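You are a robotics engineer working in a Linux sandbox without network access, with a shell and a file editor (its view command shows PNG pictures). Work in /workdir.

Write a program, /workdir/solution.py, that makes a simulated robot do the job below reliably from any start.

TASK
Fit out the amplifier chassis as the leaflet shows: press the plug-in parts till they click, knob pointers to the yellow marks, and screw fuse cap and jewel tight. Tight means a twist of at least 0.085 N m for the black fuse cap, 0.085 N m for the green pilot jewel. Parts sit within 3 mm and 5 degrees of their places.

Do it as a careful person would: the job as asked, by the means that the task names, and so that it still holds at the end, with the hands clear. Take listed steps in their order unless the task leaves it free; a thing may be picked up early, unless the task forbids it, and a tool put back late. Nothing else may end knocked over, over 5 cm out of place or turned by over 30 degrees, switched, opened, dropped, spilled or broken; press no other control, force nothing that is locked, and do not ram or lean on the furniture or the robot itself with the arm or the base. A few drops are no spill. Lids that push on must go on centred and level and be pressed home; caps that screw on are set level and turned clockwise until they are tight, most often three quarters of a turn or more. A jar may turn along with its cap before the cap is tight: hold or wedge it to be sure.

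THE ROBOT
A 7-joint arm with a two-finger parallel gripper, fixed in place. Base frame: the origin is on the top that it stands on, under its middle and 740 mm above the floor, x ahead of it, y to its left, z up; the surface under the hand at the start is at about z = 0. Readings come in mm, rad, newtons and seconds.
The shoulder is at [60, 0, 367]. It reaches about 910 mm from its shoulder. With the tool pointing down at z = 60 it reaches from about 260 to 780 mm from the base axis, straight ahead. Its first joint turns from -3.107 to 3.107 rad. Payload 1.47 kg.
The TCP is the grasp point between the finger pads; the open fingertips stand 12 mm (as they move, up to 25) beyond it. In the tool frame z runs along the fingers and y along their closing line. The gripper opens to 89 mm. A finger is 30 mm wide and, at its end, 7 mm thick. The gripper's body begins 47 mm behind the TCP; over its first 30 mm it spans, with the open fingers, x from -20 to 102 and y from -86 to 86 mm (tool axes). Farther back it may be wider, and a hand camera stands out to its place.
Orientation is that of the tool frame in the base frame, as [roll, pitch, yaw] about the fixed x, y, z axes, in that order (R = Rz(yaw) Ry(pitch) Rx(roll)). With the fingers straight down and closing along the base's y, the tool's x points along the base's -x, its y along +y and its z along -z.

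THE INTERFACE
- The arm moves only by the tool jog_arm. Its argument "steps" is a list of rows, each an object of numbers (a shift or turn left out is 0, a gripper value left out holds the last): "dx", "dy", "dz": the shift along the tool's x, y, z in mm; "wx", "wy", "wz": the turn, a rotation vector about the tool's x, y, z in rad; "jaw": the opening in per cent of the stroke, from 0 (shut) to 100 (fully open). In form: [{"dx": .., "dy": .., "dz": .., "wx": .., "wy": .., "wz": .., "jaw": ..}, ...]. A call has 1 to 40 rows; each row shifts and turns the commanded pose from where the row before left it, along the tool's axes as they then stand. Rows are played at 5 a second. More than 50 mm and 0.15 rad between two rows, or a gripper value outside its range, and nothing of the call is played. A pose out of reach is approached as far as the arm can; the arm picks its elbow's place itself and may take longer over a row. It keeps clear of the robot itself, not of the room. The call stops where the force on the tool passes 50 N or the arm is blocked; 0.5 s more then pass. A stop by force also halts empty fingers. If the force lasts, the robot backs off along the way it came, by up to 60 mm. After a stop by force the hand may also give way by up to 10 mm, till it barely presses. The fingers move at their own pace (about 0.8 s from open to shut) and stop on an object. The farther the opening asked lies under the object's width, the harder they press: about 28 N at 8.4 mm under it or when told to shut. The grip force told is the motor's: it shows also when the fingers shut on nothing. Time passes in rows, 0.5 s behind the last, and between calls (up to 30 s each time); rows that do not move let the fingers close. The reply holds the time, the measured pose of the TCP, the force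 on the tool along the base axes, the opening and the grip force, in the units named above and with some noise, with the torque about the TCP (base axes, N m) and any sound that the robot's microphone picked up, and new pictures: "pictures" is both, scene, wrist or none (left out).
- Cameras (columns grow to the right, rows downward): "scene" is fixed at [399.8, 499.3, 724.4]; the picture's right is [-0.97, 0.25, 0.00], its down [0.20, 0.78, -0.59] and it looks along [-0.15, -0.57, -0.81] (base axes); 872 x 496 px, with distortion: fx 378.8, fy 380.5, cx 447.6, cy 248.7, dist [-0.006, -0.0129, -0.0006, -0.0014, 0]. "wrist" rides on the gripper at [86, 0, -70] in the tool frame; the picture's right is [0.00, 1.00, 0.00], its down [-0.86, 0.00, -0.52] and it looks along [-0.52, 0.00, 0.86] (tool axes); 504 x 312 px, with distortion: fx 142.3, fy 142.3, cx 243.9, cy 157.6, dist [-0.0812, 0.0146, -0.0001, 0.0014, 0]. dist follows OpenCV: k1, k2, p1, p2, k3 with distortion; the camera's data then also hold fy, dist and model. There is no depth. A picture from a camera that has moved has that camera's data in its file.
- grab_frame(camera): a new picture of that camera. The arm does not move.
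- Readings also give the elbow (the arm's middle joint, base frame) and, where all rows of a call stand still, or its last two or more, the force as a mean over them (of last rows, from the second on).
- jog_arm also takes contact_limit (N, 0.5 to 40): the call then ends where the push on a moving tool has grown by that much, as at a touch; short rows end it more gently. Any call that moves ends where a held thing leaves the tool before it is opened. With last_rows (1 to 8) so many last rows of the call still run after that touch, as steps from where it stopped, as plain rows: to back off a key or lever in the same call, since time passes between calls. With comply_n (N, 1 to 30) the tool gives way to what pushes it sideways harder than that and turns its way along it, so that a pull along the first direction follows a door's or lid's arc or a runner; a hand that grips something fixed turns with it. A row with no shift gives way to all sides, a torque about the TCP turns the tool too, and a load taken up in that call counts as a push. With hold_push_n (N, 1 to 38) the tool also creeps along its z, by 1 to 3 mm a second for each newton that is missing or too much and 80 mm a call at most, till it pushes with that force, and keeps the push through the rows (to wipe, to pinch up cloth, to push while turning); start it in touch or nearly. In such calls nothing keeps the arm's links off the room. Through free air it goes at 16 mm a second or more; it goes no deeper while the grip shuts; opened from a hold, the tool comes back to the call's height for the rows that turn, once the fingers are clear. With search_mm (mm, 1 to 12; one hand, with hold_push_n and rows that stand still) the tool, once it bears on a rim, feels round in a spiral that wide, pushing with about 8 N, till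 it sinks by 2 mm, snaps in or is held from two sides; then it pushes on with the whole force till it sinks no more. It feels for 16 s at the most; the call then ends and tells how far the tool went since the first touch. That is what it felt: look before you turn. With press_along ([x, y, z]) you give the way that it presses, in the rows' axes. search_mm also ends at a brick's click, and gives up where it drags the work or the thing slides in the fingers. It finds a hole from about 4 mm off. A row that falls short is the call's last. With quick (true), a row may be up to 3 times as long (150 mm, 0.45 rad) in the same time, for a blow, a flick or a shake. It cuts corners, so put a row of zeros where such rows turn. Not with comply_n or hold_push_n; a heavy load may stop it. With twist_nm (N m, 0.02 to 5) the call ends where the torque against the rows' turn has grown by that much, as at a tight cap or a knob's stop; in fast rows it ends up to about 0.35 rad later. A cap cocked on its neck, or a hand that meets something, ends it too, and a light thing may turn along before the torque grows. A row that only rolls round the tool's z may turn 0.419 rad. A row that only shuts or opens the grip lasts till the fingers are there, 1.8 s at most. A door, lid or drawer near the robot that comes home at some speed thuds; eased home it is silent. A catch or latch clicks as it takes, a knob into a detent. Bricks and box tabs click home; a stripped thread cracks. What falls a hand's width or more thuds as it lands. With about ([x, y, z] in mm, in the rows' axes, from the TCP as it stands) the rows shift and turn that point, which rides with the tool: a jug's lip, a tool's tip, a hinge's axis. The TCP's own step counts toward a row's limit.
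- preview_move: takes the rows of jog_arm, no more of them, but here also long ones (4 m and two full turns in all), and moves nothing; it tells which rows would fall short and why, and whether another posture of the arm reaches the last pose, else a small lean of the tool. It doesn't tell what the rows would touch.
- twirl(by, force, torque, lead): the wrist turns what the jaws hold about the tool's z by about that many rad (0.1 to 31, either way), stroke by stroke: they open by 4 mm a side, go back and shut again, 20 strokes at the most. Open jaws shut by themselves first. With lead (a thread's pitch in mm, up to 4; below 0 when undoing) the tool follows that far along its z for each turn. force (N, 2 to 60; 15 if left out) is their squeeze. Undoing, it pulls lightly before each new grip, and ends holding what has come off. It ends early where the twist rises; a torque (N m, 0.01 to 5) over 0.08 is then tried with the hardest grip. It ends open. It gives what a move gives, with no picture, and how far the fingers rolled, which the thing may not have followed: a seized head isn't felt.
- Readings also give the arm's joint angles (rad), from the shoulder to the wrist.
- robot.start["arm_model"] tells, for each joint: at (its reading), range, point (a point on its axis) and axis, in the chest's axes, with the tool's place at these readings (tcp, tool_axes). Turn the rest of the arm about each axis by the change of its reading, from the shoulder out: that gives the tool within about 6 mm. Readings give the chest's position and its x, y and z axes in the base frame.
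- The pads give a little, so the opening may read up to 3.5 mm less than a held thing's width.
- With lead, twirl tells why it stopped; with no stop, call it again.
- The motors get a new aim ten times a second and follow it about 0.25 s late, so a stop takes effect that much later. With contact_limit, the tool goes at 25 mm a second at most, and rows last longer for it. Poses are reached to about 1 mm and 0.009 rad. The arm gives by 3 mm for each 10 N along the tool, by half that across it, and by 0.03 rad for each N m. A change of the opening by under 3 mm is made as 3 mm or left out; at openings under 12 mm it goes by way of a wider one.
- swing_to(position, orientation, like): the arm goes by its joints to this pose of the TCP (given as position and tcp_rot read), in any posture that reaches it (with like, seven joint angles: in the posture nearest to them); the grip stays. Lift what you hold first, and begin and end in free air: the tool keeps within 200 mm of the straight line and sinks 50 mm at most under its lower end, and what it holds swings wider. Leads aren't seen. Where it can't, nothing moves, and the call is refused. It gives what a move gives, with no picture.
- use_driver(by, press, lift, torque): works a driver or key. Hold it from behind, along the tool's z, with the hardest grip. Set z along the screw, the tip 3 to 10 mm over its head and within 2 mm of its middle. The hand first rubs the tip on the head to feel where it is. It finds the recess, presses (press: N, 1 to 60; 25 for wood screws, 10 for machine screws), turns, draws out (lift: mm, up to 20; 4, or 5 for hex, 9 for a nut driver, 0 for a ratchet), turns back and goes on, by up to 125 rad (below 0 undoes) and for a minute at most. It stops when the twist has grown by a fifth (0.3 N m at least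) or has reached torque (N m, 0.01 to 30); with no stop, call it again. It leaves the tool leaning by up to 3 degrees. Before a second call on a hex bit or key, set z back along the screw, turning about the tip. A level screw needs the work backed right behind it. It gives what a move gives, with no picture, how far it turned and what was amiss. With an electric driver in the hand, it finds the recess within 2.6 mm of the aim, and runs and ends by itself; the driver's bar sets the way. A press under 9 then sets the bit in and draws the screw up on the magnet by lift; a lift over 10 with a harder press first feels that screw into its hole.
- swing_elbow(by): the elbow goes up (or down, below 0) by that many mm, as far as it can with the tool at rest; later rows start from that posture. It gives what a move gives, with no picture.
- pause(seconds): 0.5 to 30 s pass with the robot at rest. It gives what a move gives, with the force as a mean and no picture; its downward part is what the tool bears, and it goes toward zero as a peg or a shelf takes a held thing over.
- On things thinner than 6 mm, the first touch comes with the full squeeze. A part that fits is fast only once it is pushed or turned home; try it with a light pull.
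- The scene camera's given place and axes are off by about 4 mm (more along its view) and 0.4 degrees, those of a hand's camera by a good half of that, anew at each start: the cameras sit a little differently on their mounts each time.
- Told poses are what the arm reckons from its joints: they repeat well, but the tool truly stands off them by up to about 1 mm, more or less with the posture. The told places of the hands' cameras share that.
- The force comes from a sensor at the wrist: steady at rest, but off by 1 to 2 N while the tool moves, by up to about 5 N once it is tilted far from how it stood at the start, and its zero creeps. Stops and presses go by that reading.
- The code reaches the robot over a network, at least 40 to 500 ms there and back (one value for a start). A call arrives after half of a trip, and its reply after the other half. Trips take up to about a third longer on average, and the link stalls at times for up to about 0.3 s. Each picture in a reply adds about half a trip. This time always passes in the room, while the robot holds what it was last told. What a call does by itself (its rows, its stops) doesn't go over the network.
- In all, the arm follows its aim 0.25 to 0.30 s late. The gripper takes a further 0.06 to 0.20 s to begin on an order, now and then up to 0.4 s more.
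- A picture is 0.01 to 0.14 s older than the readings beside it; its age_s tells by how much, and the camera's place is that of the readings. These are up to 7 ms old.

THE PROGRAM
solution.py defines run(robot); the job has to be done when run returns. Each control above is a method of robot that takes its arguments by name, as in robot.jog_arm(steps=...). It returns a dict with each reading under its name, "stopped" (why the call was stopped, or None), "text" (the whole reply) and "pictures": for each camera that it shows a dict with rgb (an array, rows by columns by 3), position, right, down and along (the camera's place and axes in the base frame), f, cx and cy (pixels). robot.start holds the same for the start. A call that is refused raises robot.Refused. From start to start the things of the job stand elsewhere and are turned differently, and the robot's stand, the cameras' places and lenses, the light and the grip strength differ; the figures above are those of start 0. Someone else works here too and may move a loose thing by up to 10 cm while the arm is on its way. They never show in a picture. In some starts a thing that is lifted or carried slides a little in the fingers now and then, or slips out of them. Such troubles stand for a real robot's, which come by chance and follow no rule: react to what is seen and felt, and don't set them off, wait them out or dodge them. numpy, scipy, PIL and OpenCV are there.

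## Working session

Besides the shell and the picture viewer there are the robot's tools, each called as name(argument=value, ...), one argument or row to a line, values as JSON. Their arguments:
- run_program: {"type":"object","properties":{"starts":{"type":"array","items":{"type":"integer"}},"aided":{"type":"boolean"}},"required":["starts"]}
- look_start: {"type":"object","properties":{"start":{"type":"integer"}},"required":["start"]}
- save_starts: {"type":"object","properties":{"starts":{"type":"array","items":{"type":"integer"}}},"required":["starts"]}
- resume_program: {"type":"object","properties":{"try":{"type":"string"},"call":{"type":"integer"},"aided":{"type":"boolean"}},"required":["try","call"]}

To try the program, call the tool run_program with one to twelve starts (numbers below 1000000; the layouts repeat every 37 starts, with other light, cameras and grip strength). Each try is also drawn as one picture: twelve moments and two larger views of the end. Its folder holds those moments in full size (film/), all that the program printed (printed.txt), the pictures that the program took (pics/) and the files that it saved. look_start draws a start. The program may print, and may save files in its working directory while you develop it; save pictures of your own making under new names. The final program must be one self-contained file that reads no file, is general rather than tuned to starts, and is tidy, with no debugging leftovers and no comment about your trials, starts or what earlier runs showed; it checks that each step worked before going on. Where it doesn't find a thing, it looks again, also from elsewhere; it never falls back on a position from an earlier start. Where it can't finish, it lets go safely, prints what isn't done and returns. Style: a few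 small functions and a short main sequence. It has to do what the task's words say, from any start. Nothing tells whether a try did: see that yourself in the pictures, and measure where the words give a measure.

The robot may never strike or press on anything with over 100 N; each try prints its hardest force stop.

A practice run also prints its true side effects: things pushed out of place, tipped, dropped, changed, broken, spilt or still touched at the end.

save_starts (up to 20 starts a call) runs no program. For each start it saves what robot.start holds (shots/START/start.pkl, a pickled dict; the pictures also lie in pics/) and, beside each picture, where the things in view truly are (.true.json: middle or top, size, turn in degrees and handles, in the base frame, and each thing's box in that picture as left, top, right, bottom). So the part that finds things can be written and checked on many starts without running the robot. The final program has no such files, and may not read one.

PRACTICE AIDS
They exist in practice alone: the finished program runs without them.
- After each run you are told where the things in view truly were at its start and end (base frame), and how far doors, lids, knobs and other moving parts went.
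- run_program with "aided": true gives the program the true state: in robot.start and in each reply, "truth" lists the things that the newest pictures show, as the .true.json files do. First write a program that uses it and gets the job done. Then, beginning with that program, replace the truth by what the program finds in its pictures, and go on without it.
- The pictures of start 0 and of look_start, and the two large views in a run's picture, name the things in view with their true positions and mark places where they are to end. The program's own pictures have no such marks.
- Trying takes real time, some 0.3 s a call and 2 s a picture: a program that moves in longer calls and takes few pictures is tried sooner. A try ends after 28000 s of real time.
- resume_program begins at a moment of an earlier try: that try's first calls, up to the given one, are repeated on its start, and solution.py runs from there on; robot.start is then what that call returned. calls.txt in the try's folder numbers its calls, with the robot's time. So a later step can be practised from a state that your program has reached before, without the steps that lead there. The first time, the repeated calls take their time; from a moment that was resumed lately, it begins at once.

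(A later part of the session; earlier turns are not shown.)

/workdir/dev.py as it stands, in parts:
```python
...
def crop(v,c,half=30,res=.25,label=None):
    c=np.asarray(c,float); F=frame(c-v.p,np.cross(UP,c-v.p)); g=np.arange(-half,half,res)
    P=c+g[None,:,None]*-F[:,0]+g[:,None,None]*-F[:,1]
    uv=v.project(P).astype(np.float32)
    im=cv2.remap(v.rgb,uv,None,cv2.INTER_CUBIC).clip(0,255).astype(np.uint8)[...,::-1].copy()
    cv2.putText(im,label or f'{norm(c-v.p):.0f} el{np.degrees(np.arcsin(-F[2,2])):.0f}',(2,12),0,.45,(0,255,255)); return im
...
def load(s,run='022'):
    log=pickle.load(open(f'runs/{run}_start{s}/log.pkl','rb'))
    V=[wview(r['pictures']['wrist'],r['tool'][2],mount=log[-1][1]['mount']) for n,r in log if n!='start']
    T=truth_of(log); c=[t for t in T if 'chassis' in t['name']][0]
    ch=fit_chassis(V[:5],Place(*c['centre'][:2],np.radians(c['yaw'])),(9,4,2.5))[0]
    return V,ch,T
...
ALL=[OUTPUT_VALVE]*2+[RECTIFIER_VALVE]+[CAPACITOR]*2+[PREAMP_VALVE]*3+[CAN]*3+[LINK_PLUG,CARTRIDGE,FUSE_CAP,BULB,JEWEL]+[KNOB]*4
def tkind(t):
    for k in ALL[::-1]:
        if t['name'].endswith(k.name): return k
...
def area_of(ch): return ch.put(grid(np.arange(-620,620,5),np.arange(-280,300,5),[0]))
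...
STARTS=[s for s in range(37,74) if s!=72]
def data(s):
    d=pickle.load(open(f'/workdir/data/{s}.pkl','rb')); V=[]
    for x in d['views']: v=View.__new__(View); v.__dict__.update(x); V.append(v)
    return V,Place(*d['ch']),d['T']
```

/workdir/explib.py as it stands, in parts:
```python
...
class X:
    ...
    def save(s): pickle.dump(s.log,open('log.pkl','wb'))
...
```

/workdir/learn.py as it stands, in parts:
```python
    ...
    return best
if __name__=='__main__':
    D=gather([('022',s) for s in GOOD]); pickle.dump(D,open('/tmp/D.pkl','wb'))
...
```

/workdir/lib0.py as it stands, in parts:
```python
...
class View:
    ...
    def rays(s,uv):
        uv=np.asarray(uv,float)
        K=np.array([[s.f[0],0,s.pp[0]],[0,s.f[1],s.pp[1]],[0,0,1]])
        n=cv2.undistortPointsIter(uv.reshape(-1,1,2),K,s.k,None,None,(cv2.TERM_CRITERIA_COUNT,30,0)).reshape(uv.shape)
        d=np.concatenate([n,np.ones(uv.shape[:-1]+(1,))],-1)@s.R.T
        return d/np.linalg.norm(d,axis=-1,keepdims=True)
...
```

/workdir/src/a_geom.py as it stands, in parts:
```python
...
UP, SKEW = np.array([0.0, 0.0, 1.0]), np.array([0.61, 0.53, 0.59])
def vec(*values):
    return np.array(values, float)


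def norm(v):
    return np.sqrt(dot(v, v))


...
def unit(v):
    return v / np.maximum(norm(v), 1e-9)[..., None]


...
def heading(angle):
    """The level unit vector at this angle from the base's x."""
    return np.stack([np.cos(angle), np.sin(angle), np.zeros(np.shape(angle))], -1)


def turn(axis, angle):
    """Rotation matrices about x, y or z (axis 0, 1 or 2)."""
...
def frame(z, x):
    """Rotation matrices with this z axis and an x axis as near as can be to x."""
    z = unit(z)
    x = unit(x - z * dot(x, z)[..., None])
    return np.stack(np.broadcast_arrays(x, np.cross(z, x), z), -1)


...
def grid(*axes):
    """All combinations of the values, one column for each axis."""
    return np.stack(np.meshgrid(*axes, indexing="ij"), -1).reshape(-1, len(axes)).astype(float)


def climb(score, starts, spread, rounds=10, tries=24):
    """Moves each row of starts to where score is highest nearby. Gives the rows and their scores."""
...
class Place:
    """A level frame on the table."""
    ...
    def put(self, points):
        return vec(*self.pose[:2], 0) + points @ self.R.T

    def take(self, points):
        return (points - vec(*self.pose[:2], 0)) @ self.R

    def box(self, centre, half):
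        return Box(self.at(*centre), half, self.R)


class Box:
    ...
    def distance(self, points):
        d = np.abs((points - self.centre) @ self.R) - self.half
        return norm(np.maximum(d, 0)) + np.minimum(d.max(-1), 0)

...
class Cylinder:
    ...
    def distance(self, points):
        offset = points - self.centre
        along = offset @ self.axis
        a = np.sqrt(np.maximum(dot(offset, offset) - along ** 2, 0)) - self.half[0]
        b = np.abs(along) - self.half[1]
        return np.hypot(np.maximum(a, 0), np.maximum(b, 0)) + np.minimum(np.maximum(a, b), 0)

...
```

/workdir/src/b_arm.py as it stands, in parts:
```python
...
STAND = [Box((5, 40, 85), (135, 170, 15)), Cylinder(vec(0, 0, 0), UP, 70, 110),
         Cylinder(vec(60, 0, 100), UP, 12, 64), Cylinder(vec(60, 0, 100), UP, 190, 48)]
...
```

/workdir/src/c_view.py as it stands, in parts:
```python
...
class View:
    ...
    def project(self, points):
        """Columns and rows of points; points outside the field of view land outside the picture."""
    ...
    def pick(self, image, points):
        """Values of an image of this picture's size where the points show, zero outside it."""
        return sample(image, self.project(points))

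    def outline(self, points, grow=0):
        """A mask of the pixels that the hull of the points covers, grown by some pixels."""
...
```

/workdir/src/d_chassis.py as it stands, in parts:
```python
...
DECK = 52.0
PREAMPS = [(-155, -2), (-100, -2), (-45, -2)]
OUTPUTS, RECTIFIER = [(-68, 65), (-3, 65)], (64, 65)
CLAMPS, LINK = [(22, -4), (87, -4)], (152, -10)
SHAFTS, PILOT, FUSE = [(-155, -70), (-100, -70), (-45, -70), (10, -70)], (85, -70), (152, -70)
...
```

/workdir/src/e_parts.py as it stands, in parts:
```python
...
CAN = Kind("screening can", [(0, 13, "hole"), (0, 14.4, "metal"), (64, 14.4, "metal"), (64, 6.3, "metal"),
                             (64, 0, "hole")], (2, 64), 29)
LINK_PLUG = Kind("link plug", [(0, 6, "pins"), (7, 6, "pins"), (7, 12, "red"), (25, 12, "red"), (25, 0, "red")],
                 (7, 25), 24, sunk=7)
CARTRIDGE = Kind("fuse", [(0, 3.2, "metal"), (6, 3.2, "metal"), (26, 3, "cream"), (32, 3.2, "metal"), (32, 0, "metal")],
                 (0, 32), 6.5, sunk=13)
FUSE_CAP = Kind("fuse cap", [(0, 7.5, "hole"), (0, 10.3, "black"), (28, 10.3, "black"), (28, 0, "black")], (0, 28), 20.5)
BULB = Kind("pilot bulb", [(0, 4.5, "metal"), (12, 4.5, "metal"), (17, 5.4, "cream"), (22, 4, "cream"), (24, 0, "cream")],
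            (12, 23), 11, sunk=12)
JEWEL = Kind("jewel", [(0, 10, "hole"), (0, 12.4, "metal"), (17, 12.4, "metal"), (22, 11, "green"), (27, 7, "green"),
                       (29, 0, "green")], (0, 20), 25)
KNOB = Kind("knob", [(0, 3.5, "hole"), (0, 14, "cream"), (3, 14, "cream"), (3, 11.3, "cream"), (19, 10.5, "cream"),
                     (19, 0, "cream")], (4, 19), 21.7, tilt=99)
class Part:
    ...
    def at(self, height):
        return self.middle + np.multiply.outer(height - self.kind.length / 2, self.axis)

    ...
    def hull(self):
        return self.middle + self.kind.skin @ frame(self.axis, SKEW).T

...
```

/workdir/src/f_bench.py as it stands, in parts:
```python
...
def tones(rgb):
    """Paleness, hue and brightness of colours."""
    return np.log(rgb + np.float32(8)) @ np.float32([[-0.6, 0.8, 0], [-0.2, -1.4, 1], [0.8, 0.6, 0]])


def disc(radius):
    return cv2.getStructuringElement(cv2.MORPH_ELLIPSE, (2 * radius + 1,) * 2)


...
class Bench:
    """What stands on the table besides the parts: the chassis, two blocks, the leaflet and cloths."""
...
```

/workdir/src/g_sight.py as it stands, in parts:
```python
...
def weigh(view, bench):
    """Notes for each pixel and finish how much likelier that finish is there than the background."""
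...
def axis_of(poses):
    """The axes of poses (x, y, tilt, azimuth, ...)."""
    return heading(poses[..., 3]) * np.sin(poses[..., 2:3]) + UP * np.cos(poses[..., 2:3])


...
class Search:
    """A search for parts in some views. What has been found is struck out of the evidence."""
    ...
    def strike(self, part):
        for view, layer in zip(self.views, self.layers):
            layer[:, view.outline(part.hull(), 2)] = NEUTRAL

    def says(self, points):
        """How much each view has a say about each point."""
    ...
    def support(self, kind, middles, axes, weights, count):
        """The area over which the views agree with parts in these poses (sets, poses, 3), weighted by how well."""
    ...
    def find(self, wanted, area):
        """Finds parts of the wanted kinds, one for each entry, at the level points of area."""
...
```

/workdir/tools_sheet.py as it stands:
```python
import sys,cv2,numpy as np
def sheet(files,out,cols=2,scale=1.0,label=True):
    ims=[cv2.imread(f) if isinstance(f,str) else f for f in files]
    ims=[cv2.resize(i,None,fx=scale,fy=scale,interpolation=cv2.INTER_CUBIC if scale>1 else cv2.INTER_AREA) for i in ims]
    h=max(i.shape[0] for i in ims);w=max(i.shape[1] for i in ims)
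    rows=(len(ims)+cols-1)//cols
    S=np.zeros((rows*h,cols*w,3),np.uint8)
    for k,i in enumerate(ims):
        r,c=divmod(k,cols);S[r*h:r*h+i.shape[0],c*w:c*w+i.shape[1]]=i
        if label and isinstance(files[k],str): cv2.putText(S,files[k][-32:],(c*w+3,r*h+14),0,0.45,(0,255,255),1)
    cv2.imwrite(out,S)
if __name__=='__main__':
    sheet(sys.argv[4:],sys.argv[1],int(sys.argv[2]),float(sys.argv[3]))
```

View /workdir/v/a.png

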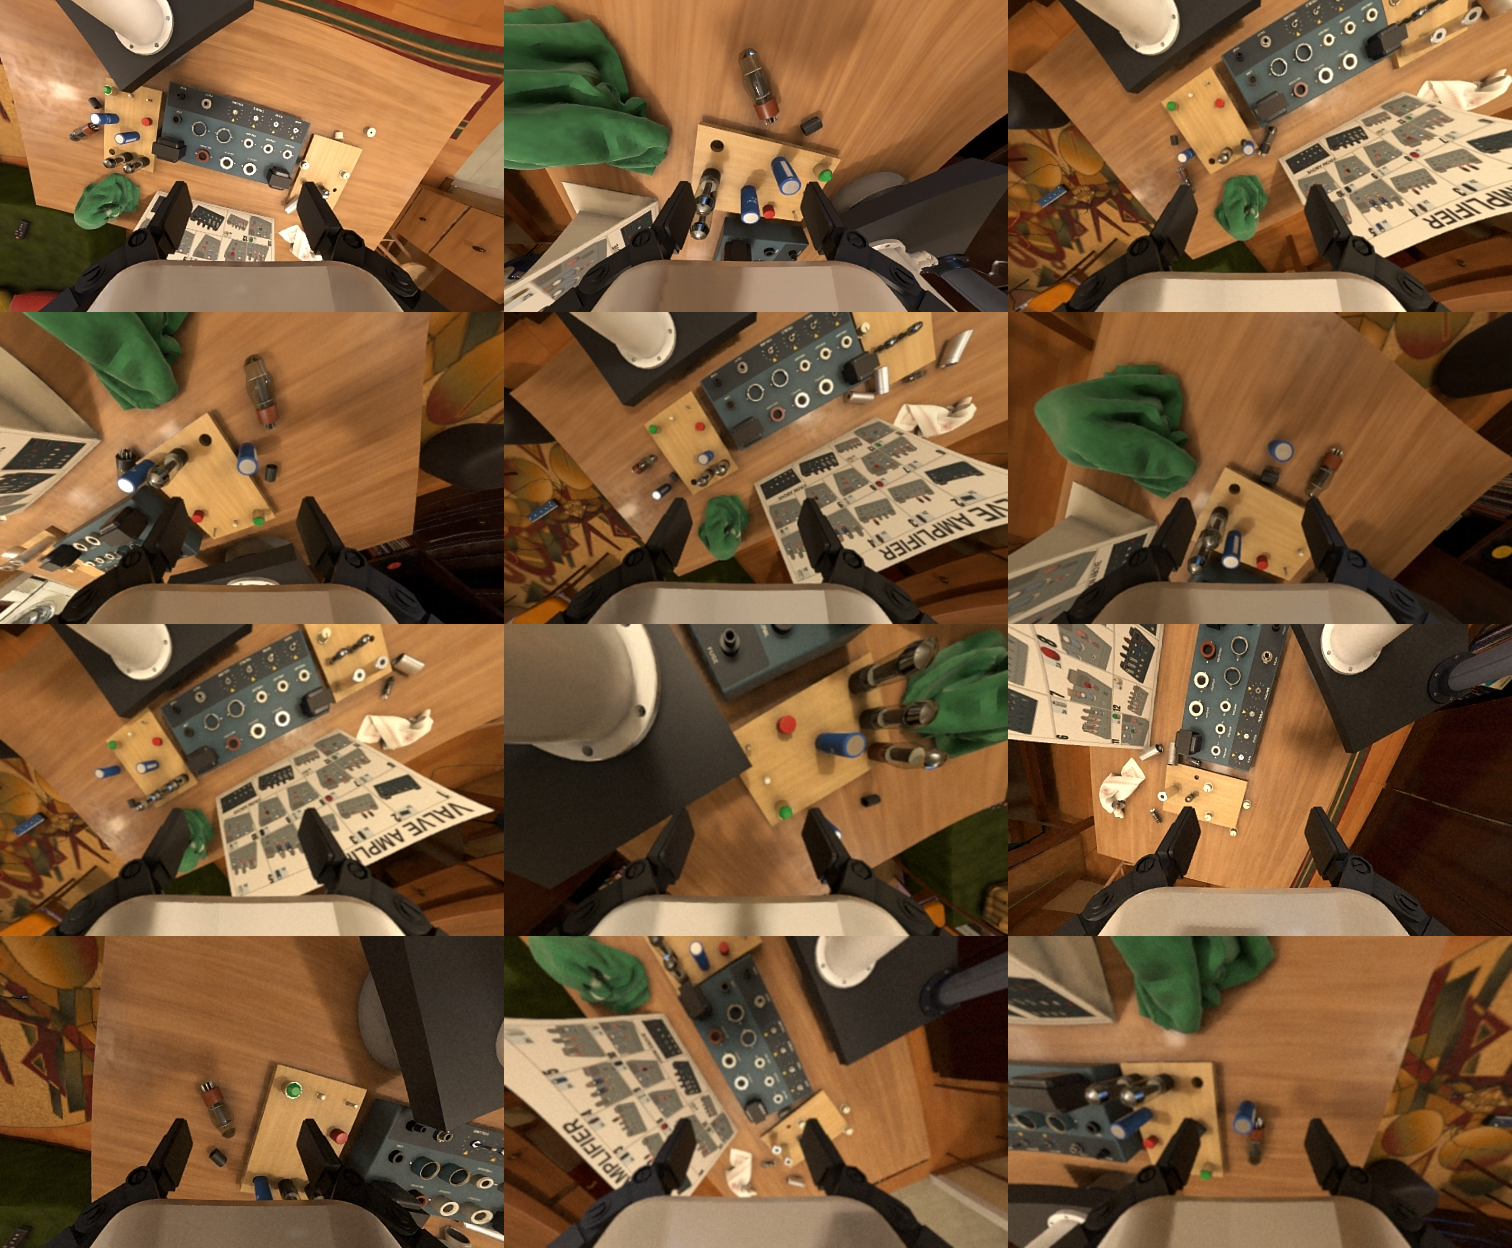

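```bash
cd /workdir; mkdir -p old/src2; cp src/*.py old/src2/; cat > label.py <<'E'
from dev import *
for s in STARTS[int(sys.argv[1])::2]:
    V,ch,T=data(s); b=Bench(V[1:],ch); V=V[2:]
    for v in V: weigh(v,b)
    S=Search(V,b); P=[]; c0=[t for t in T if 'chassis' in t['name']][0]['centre']; off=vec(-.9,0,0)
    for t in T:
        k=tkind(t)
        if k is None: continue
        c=vec(*t['centre'])+off; tilt=np.radians(t['tilt']); w=S.says(c[None])
        az=np.arange(0,2*np.pi,.035); A=axis_of(np.c_[az,az,np.full(len(az),tilt),az])
        sc=S.support(k,np.tile(c,(1,len(az),1)),A[None],w,400)[0]
        P.append(Part(k,c,A[sc.argmax()])); P[-1].true=True
    rest=list(ALL)
    for p in P: rest.remove(p.kind); S.strike(p)
    out=[]
    for k,pos in ((JEWEL,b.blocks[1].at(57,-93,18+14.5)),(BULB,b.blocks[1].at(0,-93,18)),(LINK_PLUG,b.blocks[1].at(-57,-33,23.5))):
        rest.remove(k); w=S.says(pos[None])
        x,sc=climb(lambda x:S.support(k,x*(1,1,0)+pos*UP,0*x+UP,w,300),pos[None],vec(2,2,0))
        P.append(Part(k,x[0]*(1,1,0)+pos*UP)); P[-1].true=False; S.strike(P[-1]); out.append(f'{k.name[:3]}{(P[-1].middle-pos)[:2].round()}{sc[0]:.0f}')
    for p in S.find(rest,area_of(ch)): p.true=False; P.append(p); out.append(f'{p.kind.name} {p.score:.0f} {ch.take(p.middle).round()} {np.degrees(np.arccos(p.axis[2])):.0f}')
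    fu=[p for p in P if p.kind is CARTRIDGE][0]
    print(s,np.round(b.scores,1),b.blocks[1].take(fu.middle)[:2].round()-(-57,-93),*out,flush=True)
    pickle.dump(dict(parts=[(p.kind.name,p.middle,p.axis,p.true) for p in P],blocks=[x.pose for x in b.blocks],front=b.front.pose),open(f'data/{s}_labels.pkl','wb'))
E
export OMP_NUM_THREADS=1 OPENBLAS_NUM_THREADS=1; (python3 label.py 0 > /tmp/o1 2>&1 & python3 label.py 1 > /tmp/o2 2>&1; wait); cat /tmp/o1 /tmp/o2 | sort -n | sed 's/\. */ /g' | cut -c1-170
```

```text
37 [0 9 0 9 0 6] [ 1 -1 ] jew[-1 1 ]995 pil[1 2 ]278 lin[0 1 ]1499 fuse cap 2719 [430 13 10 ] 91
38 [0 9 0 9 0 7] [-1 0 ] jew[0 1 ]1123 pil[-0 1 ]322 lin[ 1 -0 ]1715 knob 2982 [-260 -75 28 ] 0 fuse cap 2646 [389 97 28 ] 90
39 [0 9 0 9 0 6] [ 1 -1 ] jew[-1 1 ]1040 pil[-0 1 ]302 lin[0 0 ]1807 fuse cap 2318 [392 109 28 ] 90
40 [0 9 0 9 0 6] [ 2 -2 ] jew[-1 1 ]990 pil[-1 1 ]273 lin[-1 0 ]1727 fuse cap 2532 [431 -92 10 ] 90
41 [0 9 0 9 0 5] [0 0 ] jew[-1 -0 ]1134 pil[-1 0 ]295 lin[-0 0 ]1796 knob 2420 [-296 -166 13 ] 99 fuse cap 1824 [415 84 14 ] 180
42 [0 9 0 9 0 6] [ 0 -1 ] jew[-2 1 ]943 pil[-1 1 ]295 lin[-0 1 ]1867 knob 3285 [-325 -154 10 ] 0 fuse cap 2486 [464 10 10 ] 90
43 [0 9 0 9 0 5] [-1 -2 ] jew[-1 -0 ]1073 pil[-1 1 ]326 lin[-0 0 ]1784 knob 3287 [-298 -171 10 ] 0 fuse cap 2691 [316 -52 28 ] 90
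44 [0 9 0 9 0 6] [ 0 -2 ] jew[-2 1 ]1061 pil[-1 1 ]292 lin[0 0 ]1808 fuse cap 2782 [431 1 10 ] 90 knob 2379 [-298 -136 13 ] 99
45 [0 9 1 0 6] [-1 -2 ] jew[-2 -0 ]1045 pil[-1 1 ]276 lin[0 0 ]1694 fuse cap 2742 [407 59 10 ] 90
46 [0 9 0 9 0 6] [ 0 -2 ] jew[-2 -1 ]1139 pil[-1 0 ]326 lin[-0 0 ]1817 fuse cap 2743 [329 5 28 ] 90
47 [0 9 0 9 0 6] [-1 0 ] jew[-1 0 ]1008 pil[-0 0 ]309 lin[ 0 -0 ]1760 fuse cap 2913 [414 144 11 ] 91
48 [0 9 0 9 0 6] [-1 -1 ] jew[-0 1 ]1174 pil[1 1 ]308 lin[1 1 ]1786 fuse cap 2812 [417 68 10 ] 90
49 [0 9 0 9 0 6] [0 0 ] jew[-1 1 ]1049 pil[-1 2 ]285 lin[0 0 ]1746 knob 2914 [-341 -127 10 ] 0 fuse cap 2797 [423 118 10 ] 90
50 [0 8 0 9 0 6] [ 0 -2 ] jew[ 1 -1 ]981 pil[ 1 -1 ]302 lin[-0 -0 ]1789 knob 3406 [-285 -120 10 ] 0 fuse cap 2796 [437 51 10 ] 90
51 [0 9 0 8 0 5] [2 0 ] jew[-0 0 ]1123 pil[0 1 ]281 lin[0 0 ]1817 fuse cap 2407 [377 87 28 ] 90
52 [0 8 0 9 0 7] [-1 -2 ] jew[-1 0 ]1149 pil[-1 0 ]331 lin[0 1 ]1771 fuse cap 2761 [493 73 10 ] 90
53 [1 0 9 0 7] [-1 0 ] jew[-1 0 ]947 pil[-0 -0 ]257 lin[0 0 ]1831 knob 2671 [-250 -143 10 ] 0 fuse cap 2569 [441 -7 10 ] 90
54 [0 9 0 9 0 6] [1 1 ] jew[-0 1 ]1033 pil[0 1 ]289 lin[0 0 ]1811 fuse cap 2499 [ 467 -109 10 ] 90
55 [0 9 0 9 0 5] [-1 0 ] jew[-1 1 ]1207 pil[-0 1 ]321 lin[0 0 ]1816 fuse cap 2809 [326 11 28 ] 90
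56 [0 9 0 9 0 5] [-1 -1 ] jew[-1 -1 ]1181 pil[-1 -1 ]322 lin[-1 0 ]1712 fuse cap 2599 [349 -10 28 ] 90
57 [0 9 0 9 0 6] [-1 -2 ] jew[-2 0 ]1214 pil[-2 0 ]378 lin[-1 -0 ]1681 fuse cap 2739 [374 -22 28 ] 90
58 [0 9 0 9 0 5] [ 1 -1 ] jew[-2 -0 ]1092 pil[-1 -0 ]347 lin[-0 -0 ]1854 fuse cap 2207 [353 115 28 ] 90
59 [1 0 9 0 6] [ 1 -1 ] jew[-1 -1 ]1078 pil[-1 0 ]319 lin[0 0 ]1849 fuse cap 2675 [339 72 28 ] 90
60 [0 9 0 9 0 6] [-1 -1 ] jew[-1 1 ]1066 pil[-0 1 ]331 lin[ 0 -0 ]1762 fuse cap 2785 [436 80 10 ] 90
61 [0 9 0 8 0 5] [-1 -1 ] jew[-2 -0 ]1011 pil[-1 1 ]348 lin[-0 0 ]1733 knob 3474 [-278 -200 10 ] 0 fuse cap 2708 [459 76 10 ] 90
62 [0 9 0 9 0 4] [ 1 -1 ] jew[-1 0 ]1111 pil[-1 1 ]326 lin[-1 1 ]1664 fuse cap 2360 [342 82 28 ] 90
63 [0 9 0 9 0 6] [ 1 -1 ] jew[-1 -2 ]1148 pil[-1 -1 ]331 lin[-0 -1 ]1800 fuse cap 2359 [431 -61 10 ] 90
64 [0 9 0 9 0 8] [-1 -2 ] jew[-1 -0 ]1020 pil[-1 0 ]306 lin[-0 -0 ]1813 fuse cap 1950 [454 36 10 ] 90
65 [0 9 0 9 0 6] [-1 -1 ] jew[-1 0 ]1135 pil[-1 1 ]271 lin[-1 0 ]1795 fuse cap 2683 [348 3 28 ] 90
66 [0 9 0 9 0 6] [ 1 -2 ] jew[-1 -0 ]1163 pil[-0 1 ]296 lin[ 0 -0 ]1733 knob 3301 [-286 -145 10 ] 0 fuse cap 2496 [335 6 28 ] 90
67 [0 9 0 9 0 4] [1 0 ] jew[-1 0 ]1061 pil[0 1 ]278 lin[ 0 -0 ]1597 fuse cap 2799 [449 84 10 ] 90
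68 [0 9 0 9 0 5] [ 0 -2 ] jew[-2 0 ]1058 pil[-1 1 ]297 lin[-0 0 ]1768 fuse cap 2890 [437 99 10 ] 90
69 [0 9 1 0 6] [ 0 -2 ] jew[0 0 ]988 pil[-0 -0 ]286 lin[-0 0 ]1732 knob 3125 [-319 -183 10 ] 0 fuse cap 2531 [400 -67 10 ] 90
70 [0 9 0 9 0 6] [ 0 -1 ] jew[-1 -2 ]1119 pil[-1 -2 ]326 lin[-1 -1 ]1644 fuse cap 2550 [413 72 10 ] 90 knob 2417 [-406 -71 20 ] 0
71 [0 8 1 0 5] [2 0 ] jew[-0 -0 ]947 pil[-0 1 ]255 lin[0 0 ]1653 fuse cap 2827 [425 39 10 ] 90
73 [0 9 0 9 0 6] [ 0 -1 ] jew[-1 -1 ]1173 pil[2 0 ]-31 lin[0 0 ]1582 knob 2610 [-401 -193 13 ] 99 fuse cap 1890 [370 111 28 ] 90
```

```bash
cd /workdir; cat >> dev.py <<'E'
KIND={k.name:k for k in ALL}
def labs(s):
    d=pickle.load(open(f'/workdir/data/{s}_labels.pkl','rb')); P=[]
    for n,m,a,t in d['parts']: P.append(Part(KIND[n],m,a)); P[-1].true=t
    return P,d
def save_labs(s,P,d):
    d['parts']=[(p.kind.name,p.middle,p.axis,p.true) for p in P]; pickle.dump(d,open(f'/workdir/data/{s}_labels.pkl','wb'))
E
cat > ends.py <<'E'
from dev import *
kind=KIND[sys.argv[1]]; auto=len(sys.argv)>2; ims=[]
def best_view(V,c,n,ch):
    def q(v):
        d=unit(v.p-c); X=c+d*vec(10,20,35,50,70,100)[:,None]; hid=(ch.box((0,0,26),(190,100,26)).distance(X)<0).any() or min(ch.box((-151,65,74),(28,29,24)).distance(X).min(),ch.box((148,65,77),(35,31,25)).distance(X).min())<0
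        return (d@n+.3)/norm(v.p-c)**1.5*v.pick(v.clear,c+grid([-12,12],[-12,12],[0,12])).min()*(not hid)
    return max(V,key=q)
for s in STARTS:
    V,ch,T=data(s); P,d=labs(s)
    for i,p in enumerate(P):
        if p.kind is not kind or (p.axis[2]>.5 and p.true): continue
        if auto:
            r=vec(8,9.5,11) if kind is CAN else vec(1,3,5); b=[]
            for h,sg in ((0,-1),(kind.length,1)):
                v=best_view(V,p.at(h),sg*p.axis,ch); ring=(r[:,None,None]*heading(np.arange(16)*np.pi/8)@frame(p.axis,SKEW).T).reshape(-1,3)
                b.append(np.median(v.pick(v.rgb[...,1],p.at(h)+ring)))
            if b[0]>b[1] and abs(p.axis[2])<.2: p.axis=p.axis*(-1,-1,1)
        pair=[]
        for h,sg in ((0,-1),(kind.length,1)):
            half=kind.radius*1.9; v=best_view(V,p.at(h),sg*p.axis,ch); pair.append(crop(v,p.at(h)-sg*p.axis*4,half,half/44,f'{s}.{i}' if h==0 else f't{np.degrees(np.arccos(p.axis[2])):.0f}')[:88,:88])
        im=np.hstack(pair+[np.zeros((88,6,3),np.uint8)]); ims.append((255*(im/255)**(.6 if kind is FUSE_CAP else .9)).astype(np.uint8))
    if auto: save_labs(s,P,d)
tile(ims,'v/a.png' if len(sys.argv)<4 else sys.argv[3],8); print(len(ims))
E
python3 ends.py "screening can" auto v/a.png & python3 ends.py "fuse cap" auto v/b.png; wait;  python3 ends.py "preamp valve"; cp v/a.png v/c.png; python3 ends.py knob;  cp v/a.png v/d.png; python3 ends.py "screening can"; python3 -c "
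import cv2,numpy as np
r=lambda n:cv2.imread(f'v/{n}.png')
cv2.imwrite('v/a.png',np.vstack([r('a'),r('b')])); cv2.imwrite('v/c.png',np.vstack([r('c'),r('d')]))"
```

```text
36
71
46
30
71
```

View /workdir/v/a.png

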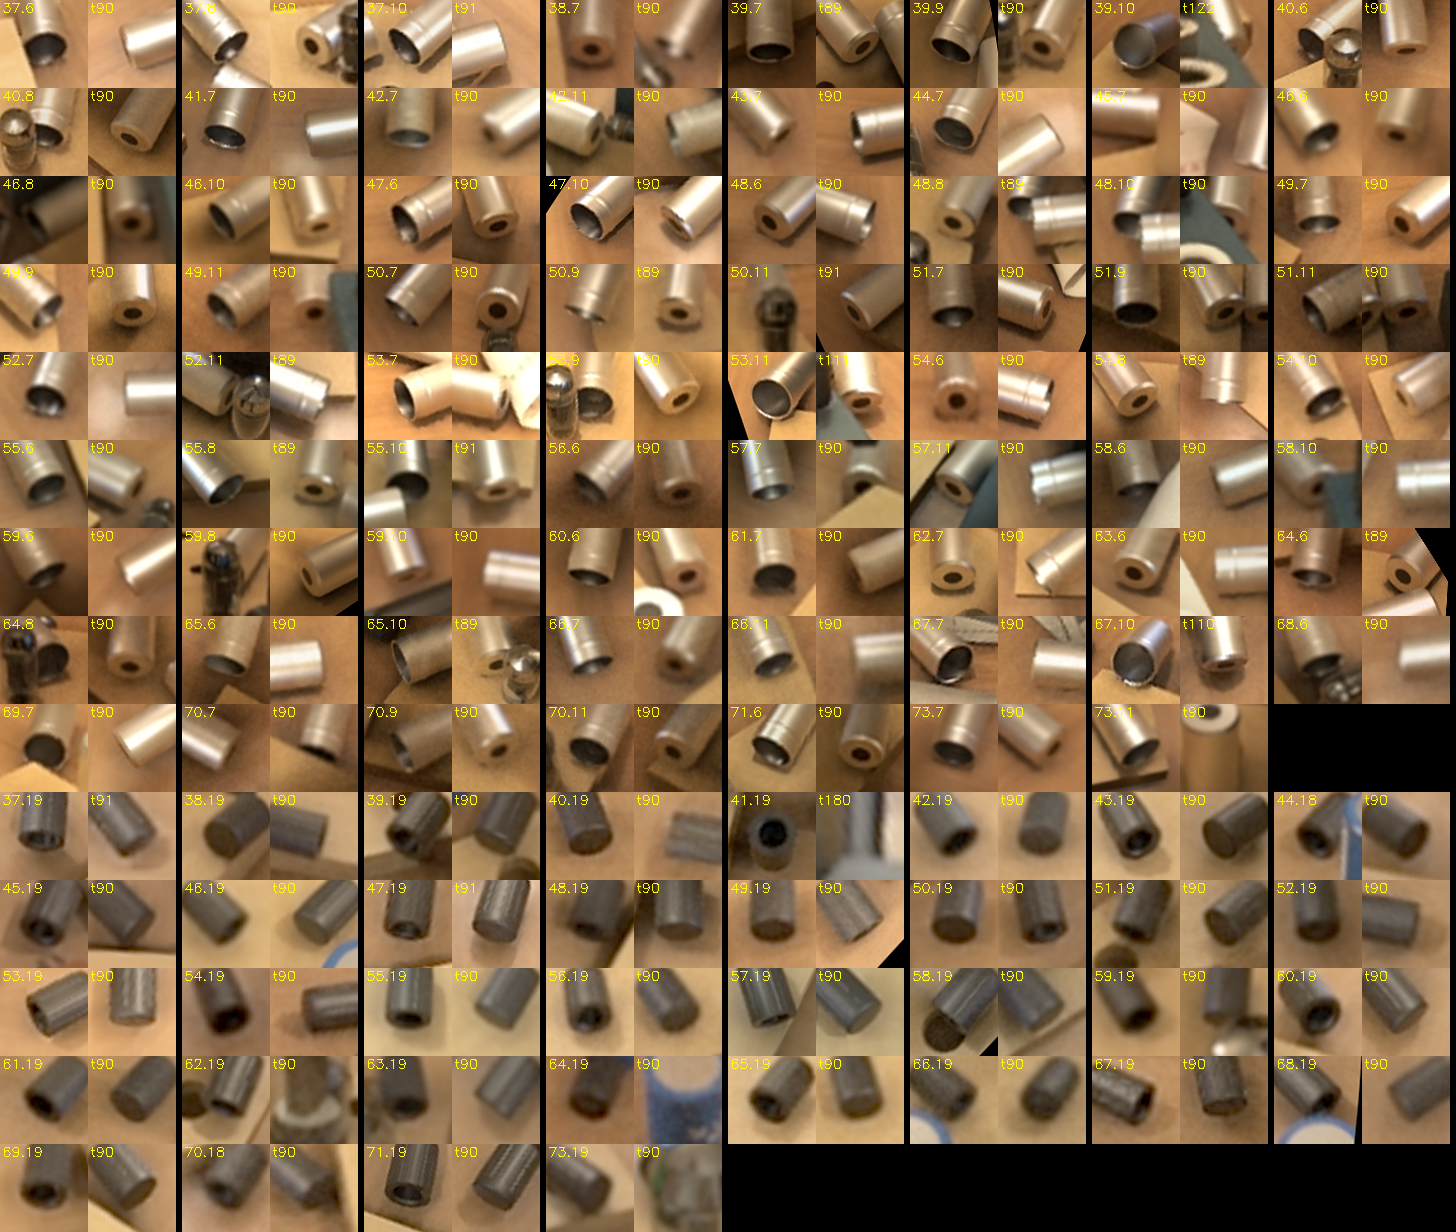

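View /workdir/v/c.png

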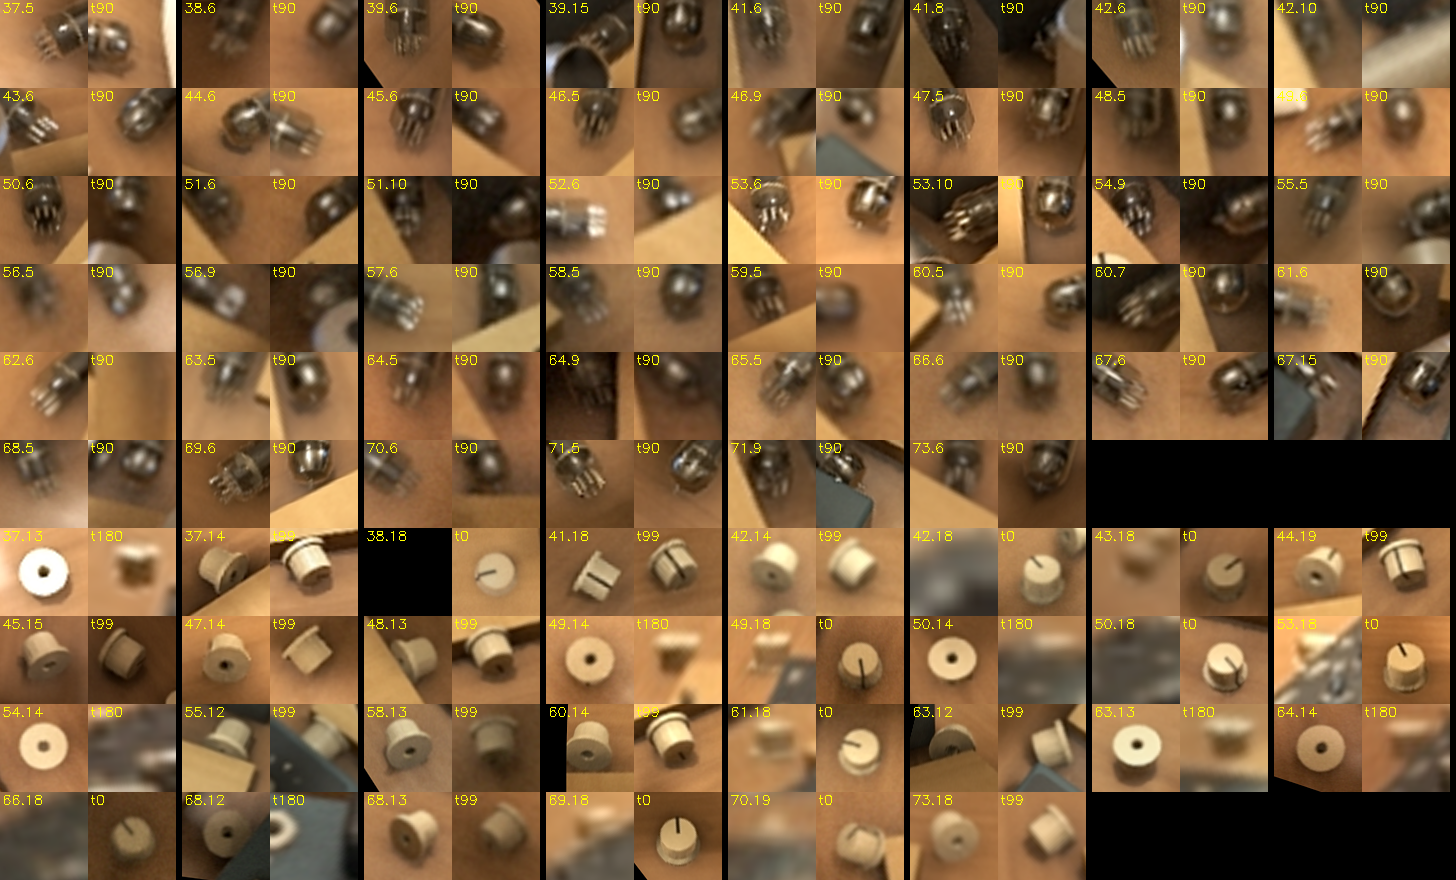

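```bash
cd /workdir; cat > fix1.py <<'E'
from dev import *
for x in '38.7 42.11 43.7 48.6 48.8 52.11 54.6 54.8 57.11 58.10 59.10 62.7 63.6 70.7 38.19 40.19 49.19 50.19 44.6'.split():
    s,i=map(int,x.split('.')); P,d=labs(s); P[i].axis=P[i].axis*(-1,-1,1); save_labs(s,P,d)
for x in '45.7 52.19 58.19 64.19 73.19 42.10 70.19'.split():
    s,i=map(int,x.split('.')); P,d=labs(s); P[i].true='unsure'; save_labs(s,P,d)
s=70; V,ch,T=data(s); P,d=labs(s); P[19].middle[2]=12.3; P[19].axis=axis_of(vec(0,0,np.radians(99),0)); b=Bench(V[1:],ch); V=V[2:]
for v in V: weigh(v,b)
S=Search(V,b); poses=np.array([[*P[19].middle[:2],np.radians(99),a] for a in np.arange(12)*.52]); w=S.says(np.tile(P[19].middle,(12,1)))
x,sc=climb(lambda x:S.support(KNOB,x[...,:3]*(1,1,0)+12.3*UP,axis_of(x),w,200),poses,vec(4,4,0,.3)); x=x[sc.argmax()]; print(sc.round(),x)
P[19].middle=vec(*x[:2],12.3); P[19].axis=axis_of(x); save_labs(s,P,d)
P,d=labs(73); k=[p for p in P if p.kind is BULB][0]; k.middle=Place(*d['blocks'][1]).at(-.5,-93,18); save_labs(73,P,d)
E
python3 fix1.py
cat > paint.py <<'E'
from dev import *
KINDS=list(dict.fromkeys(ALL))
# label ids: 0 other 1 deck 2 block top 3 leaflet 4 cloth; parts 5+3*k+(0 lower,1 upper,2 unsure); 255 ignore
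def rays_of(v):
    uv=np.stack(np.meshgrid(np.arange(v.size[0]),np.arange(v.size[1])),-1).reshape(-1,1,2).astype(np.float64)
    K=np.array([[v.f[0],0,v.middle[0]],[0,v.f[1],v.middle[1]],[0,0,1]])
    xy=cv2.undistortPointsIter(uv,K,v.dist,None,None,(3,50,1e-6))[:,0]
    return unit(np.c_[xy,np.ones(len(xy))]).reshape(int(v.size[1]),-1,3).astype(np.float32)
def hit_box(b,o,d):
    o=np.float32((o-b.centre)@b.R); d=d@np.float32(b.R); inv=1/np.where(np.abs(d)<1e-7,1e-7,d); h=np.float32(b.half)
    t1,t2=(-h-o)*inv,(h-o)*inv; lo=np.minimum(t1,t2); near=np.maximum(np.maximum(lo[...,0],lo[...,1]),lo[...,2]); hi=np.maximum(t1,t2); far=np.minimum(np.minimum(hi[...,0],hi[...,1]),hi[...,2])
    return np.where((near<far)&(near>0),near,np.inf),lo[...,2]==near
def hit_rev(corners,foot,axis,o,d):
    o=o-foot; oz=o@axis; dz=d@axis; oo=o@o-oz*oz; od=d@o-oz*dz; dd=1-dz*dz; best=np.full(len(d),np.inf)
    for (h0,r0),(h1,r1) in zip(corners,corners[1:]):
        with np.errstate(all='ignore'):
            if h1==h0:
                t=(h0-oz)/dz; r2=oo+2*od*t+dd*t*t; ok=(r2<=max(r0,r1)**2)&(t>0); best=np.where(ok,np.minimum(best,t),best)
            else:
                k=(r1-r0)/(h1-h0); c0=r0+k*(oz-h0); c1=k*dz; A=dd-c1*c1; B=od-c0*c1; C=oo-c0*c0; D=np.sqrt(B*B-A*C)
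                for t in ((-B-D)/A,(-B+D)/A):
                    h=oz+t*dz; ok=(h>=h0)&(h<=h1)&(t>0); best=np.where(ok,np.minimum(best,t),best)
    with np.errstate(all='ignore'): return best,oz+best*dz
def paint(v,rays,ch,blocks,front,P,wood,held=()):
    d=rays@np.float32(v.R.T); o=v.p; L=np.zeros(d.shape[:2],np.uint8)
    with np.errstate(all='ignore'): Z=np.where(d[...,2]<0,-o[2]/d[...,2],np.inf)
    ground=ch.take(o+d*np.minimum(Z,5000)[...,None]); lean=turn(0,np.radians(-29))
    boxes=[(ch.box((0,0,26),(190,100,26)),1,0),(ch.box((-151,65,74),(28,29,24)),0,0),(ch.box((148,65,77),(35,31,25)),0,0),(STAND[0],0,0)]+[(b.box((0,0,9),(85,125,9)),2,0) for b in blocks]
    boxes+=[(Box(front.put(lean@vec(0,.5,152)),(210,.5,152),front.R@lean),3,3)]
    for b,top,side in boxes:
        t,istop=hit_box(b,o,d); m=t<Z; Z=np.where(m,t,Z); L[m]=np.where(istop[m],top,side)
    solid=Z<-o[2]/np.minimum(d[...,2],-1e-6)-.5
    def each(corners,foot,axis,hull):
        m=v.outline(hull,3)
        if not m.any(): return
        t,h=hit_rev(corners,foot,axis,o,d[m].astype(float)); idx=np.flatnonzero(m); ok=t<Z.flat[idx]; Z.flat[idx[ok]]=t[ok]; return idx[ok],h[ok]
    for c in STAND[1:]+[Cylinder(vec(60,0,290),UP,150,90)]:
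        r,l=c.half[0],2*c.half[1]; x=each([(0,0),(0,r),(l,r),(l,0)],c.centre-UP*l/2,UP,c.hull())
        if x: L.flat[x[0]]=0; solid.flat[x[0]]=True
    for places,height,radius in ((PREAMPS+[LINK],8,13),(OUTPUTS+[RECTIFIER],13,17.5),(CLAMPS,14,18.5),([PILOT],11,10),([FUSE],18,7.5)):
        for xy in places:
            c=Cylinder(ch.at(*xy,DECK),UP,height,radius); x=each([(0,0),(0,radius),(height,radius),(height,0)],ch.at(*xy,DECK),UP,c.hull())
            if x: L.flat[x[0]]=1; solid.flat[x[0]]=True
    for p in P:
        x=each(p.kind.corners,p.at(0),p.axis,p.hull())
        if x: L.flat[x[0]]=5+3*KINDS.index(p.kind)+(2 if p.true=='unsure' else x[1]>p.kind.length/2)
    tone=cv2.GaussianBlur(tones(v.rgb)-wood,(0,0),.8).astype(np.float32); fr=front.take(ch.put(ground))
    lf=np.uint8(L==3); L[(cv2.dilate(lf,disc(3))>0)&(cv2.erode(lf,disc(2))==0)&(L<5)&(L!=1)]=255
    back=v.outline(front.put(vec(*[(x,y,z) for x in(-212,212) for y,z in((0,0),(148,268),(300,0))])),2)&(L!=3)&~solid&(L==0); L[back]=255
    for sign,test in ((1,tone[...,1]<-.35),(-1,tone[...,0]>.17)):
        zone=hit_box(front.box((sign*365,85,45),(145,140,45)),o,d)[0]<Z+1
        m=np.uint8(zone&test&(L==0)&~solid&(v.clear>0)); m=cv2.morphologyEx(cv2.morphologyEx(m,cv2.MORPH_OPEN,disc(1)),cv2.MORPH_CLOSE,disc(3))
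        n,lab,st,_=cv2.connectedComponentsWithStats(m)
        L[(cv2.dilate(m,disc(2))>0)&(L==0)]=255
        if n>1:
            c=v.project(front.at(sign*330,70,20)); big=[i for i in range(1,n) if st[i,4]>200 and (lab==i)[v.outline(front.box((sign*335,75,15),(25,25,15)).hull())].any()]
            for i in big: L[(lab==i)&(L==255)]=4
    L[(L>=5)&(L<255)&(Z>520)]=255
    L[v.clear==0]=255
    return L
COL=np.random.default_rng(3).integers(40,255,(256,3)); COL[0]=0; COL[255]=(60,60,60)
def overlay(v,L): return np.uint8(v.rgb[...,::-1]*.55+COL[L]*.45)
if __name__=='__main__':
    for s in (STARTS[int(sys.argv[1])::2] if len(sys.argv)==2 else map(int,sys.argv[2:])):
        V,ch,T=data(s); P,d=labs(s); b=Bench(V[1:],ch); rays=rays_of(V[0])
        Ls=[paint(v,rays,ch,[Place(*x) for x in d['blocks']],Place(*d['front']),P,b.wood) for v in V]
        np.save(f'data/{s}_xy.npy',np.array([np.dstack([v.rgb,L]) for v,L in zip(V,Ls)]))
        if len(sys.argv)>2: tile([overlay(V[i],Ls[i]) for i in (0,1,7,14,17,20,26,30,36)],'v/a.png',3)
E
time python3 paint.py x 53
```

```text
[2192. 2190. 1915. 1878. 1949. 1994. 1995. 2095. 2081. 2094. 2161. 2195.] [152.36 621.78   1.73   5.74]
real	0m3.748s
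user	0m3.683s
sys	0m0.342s
```

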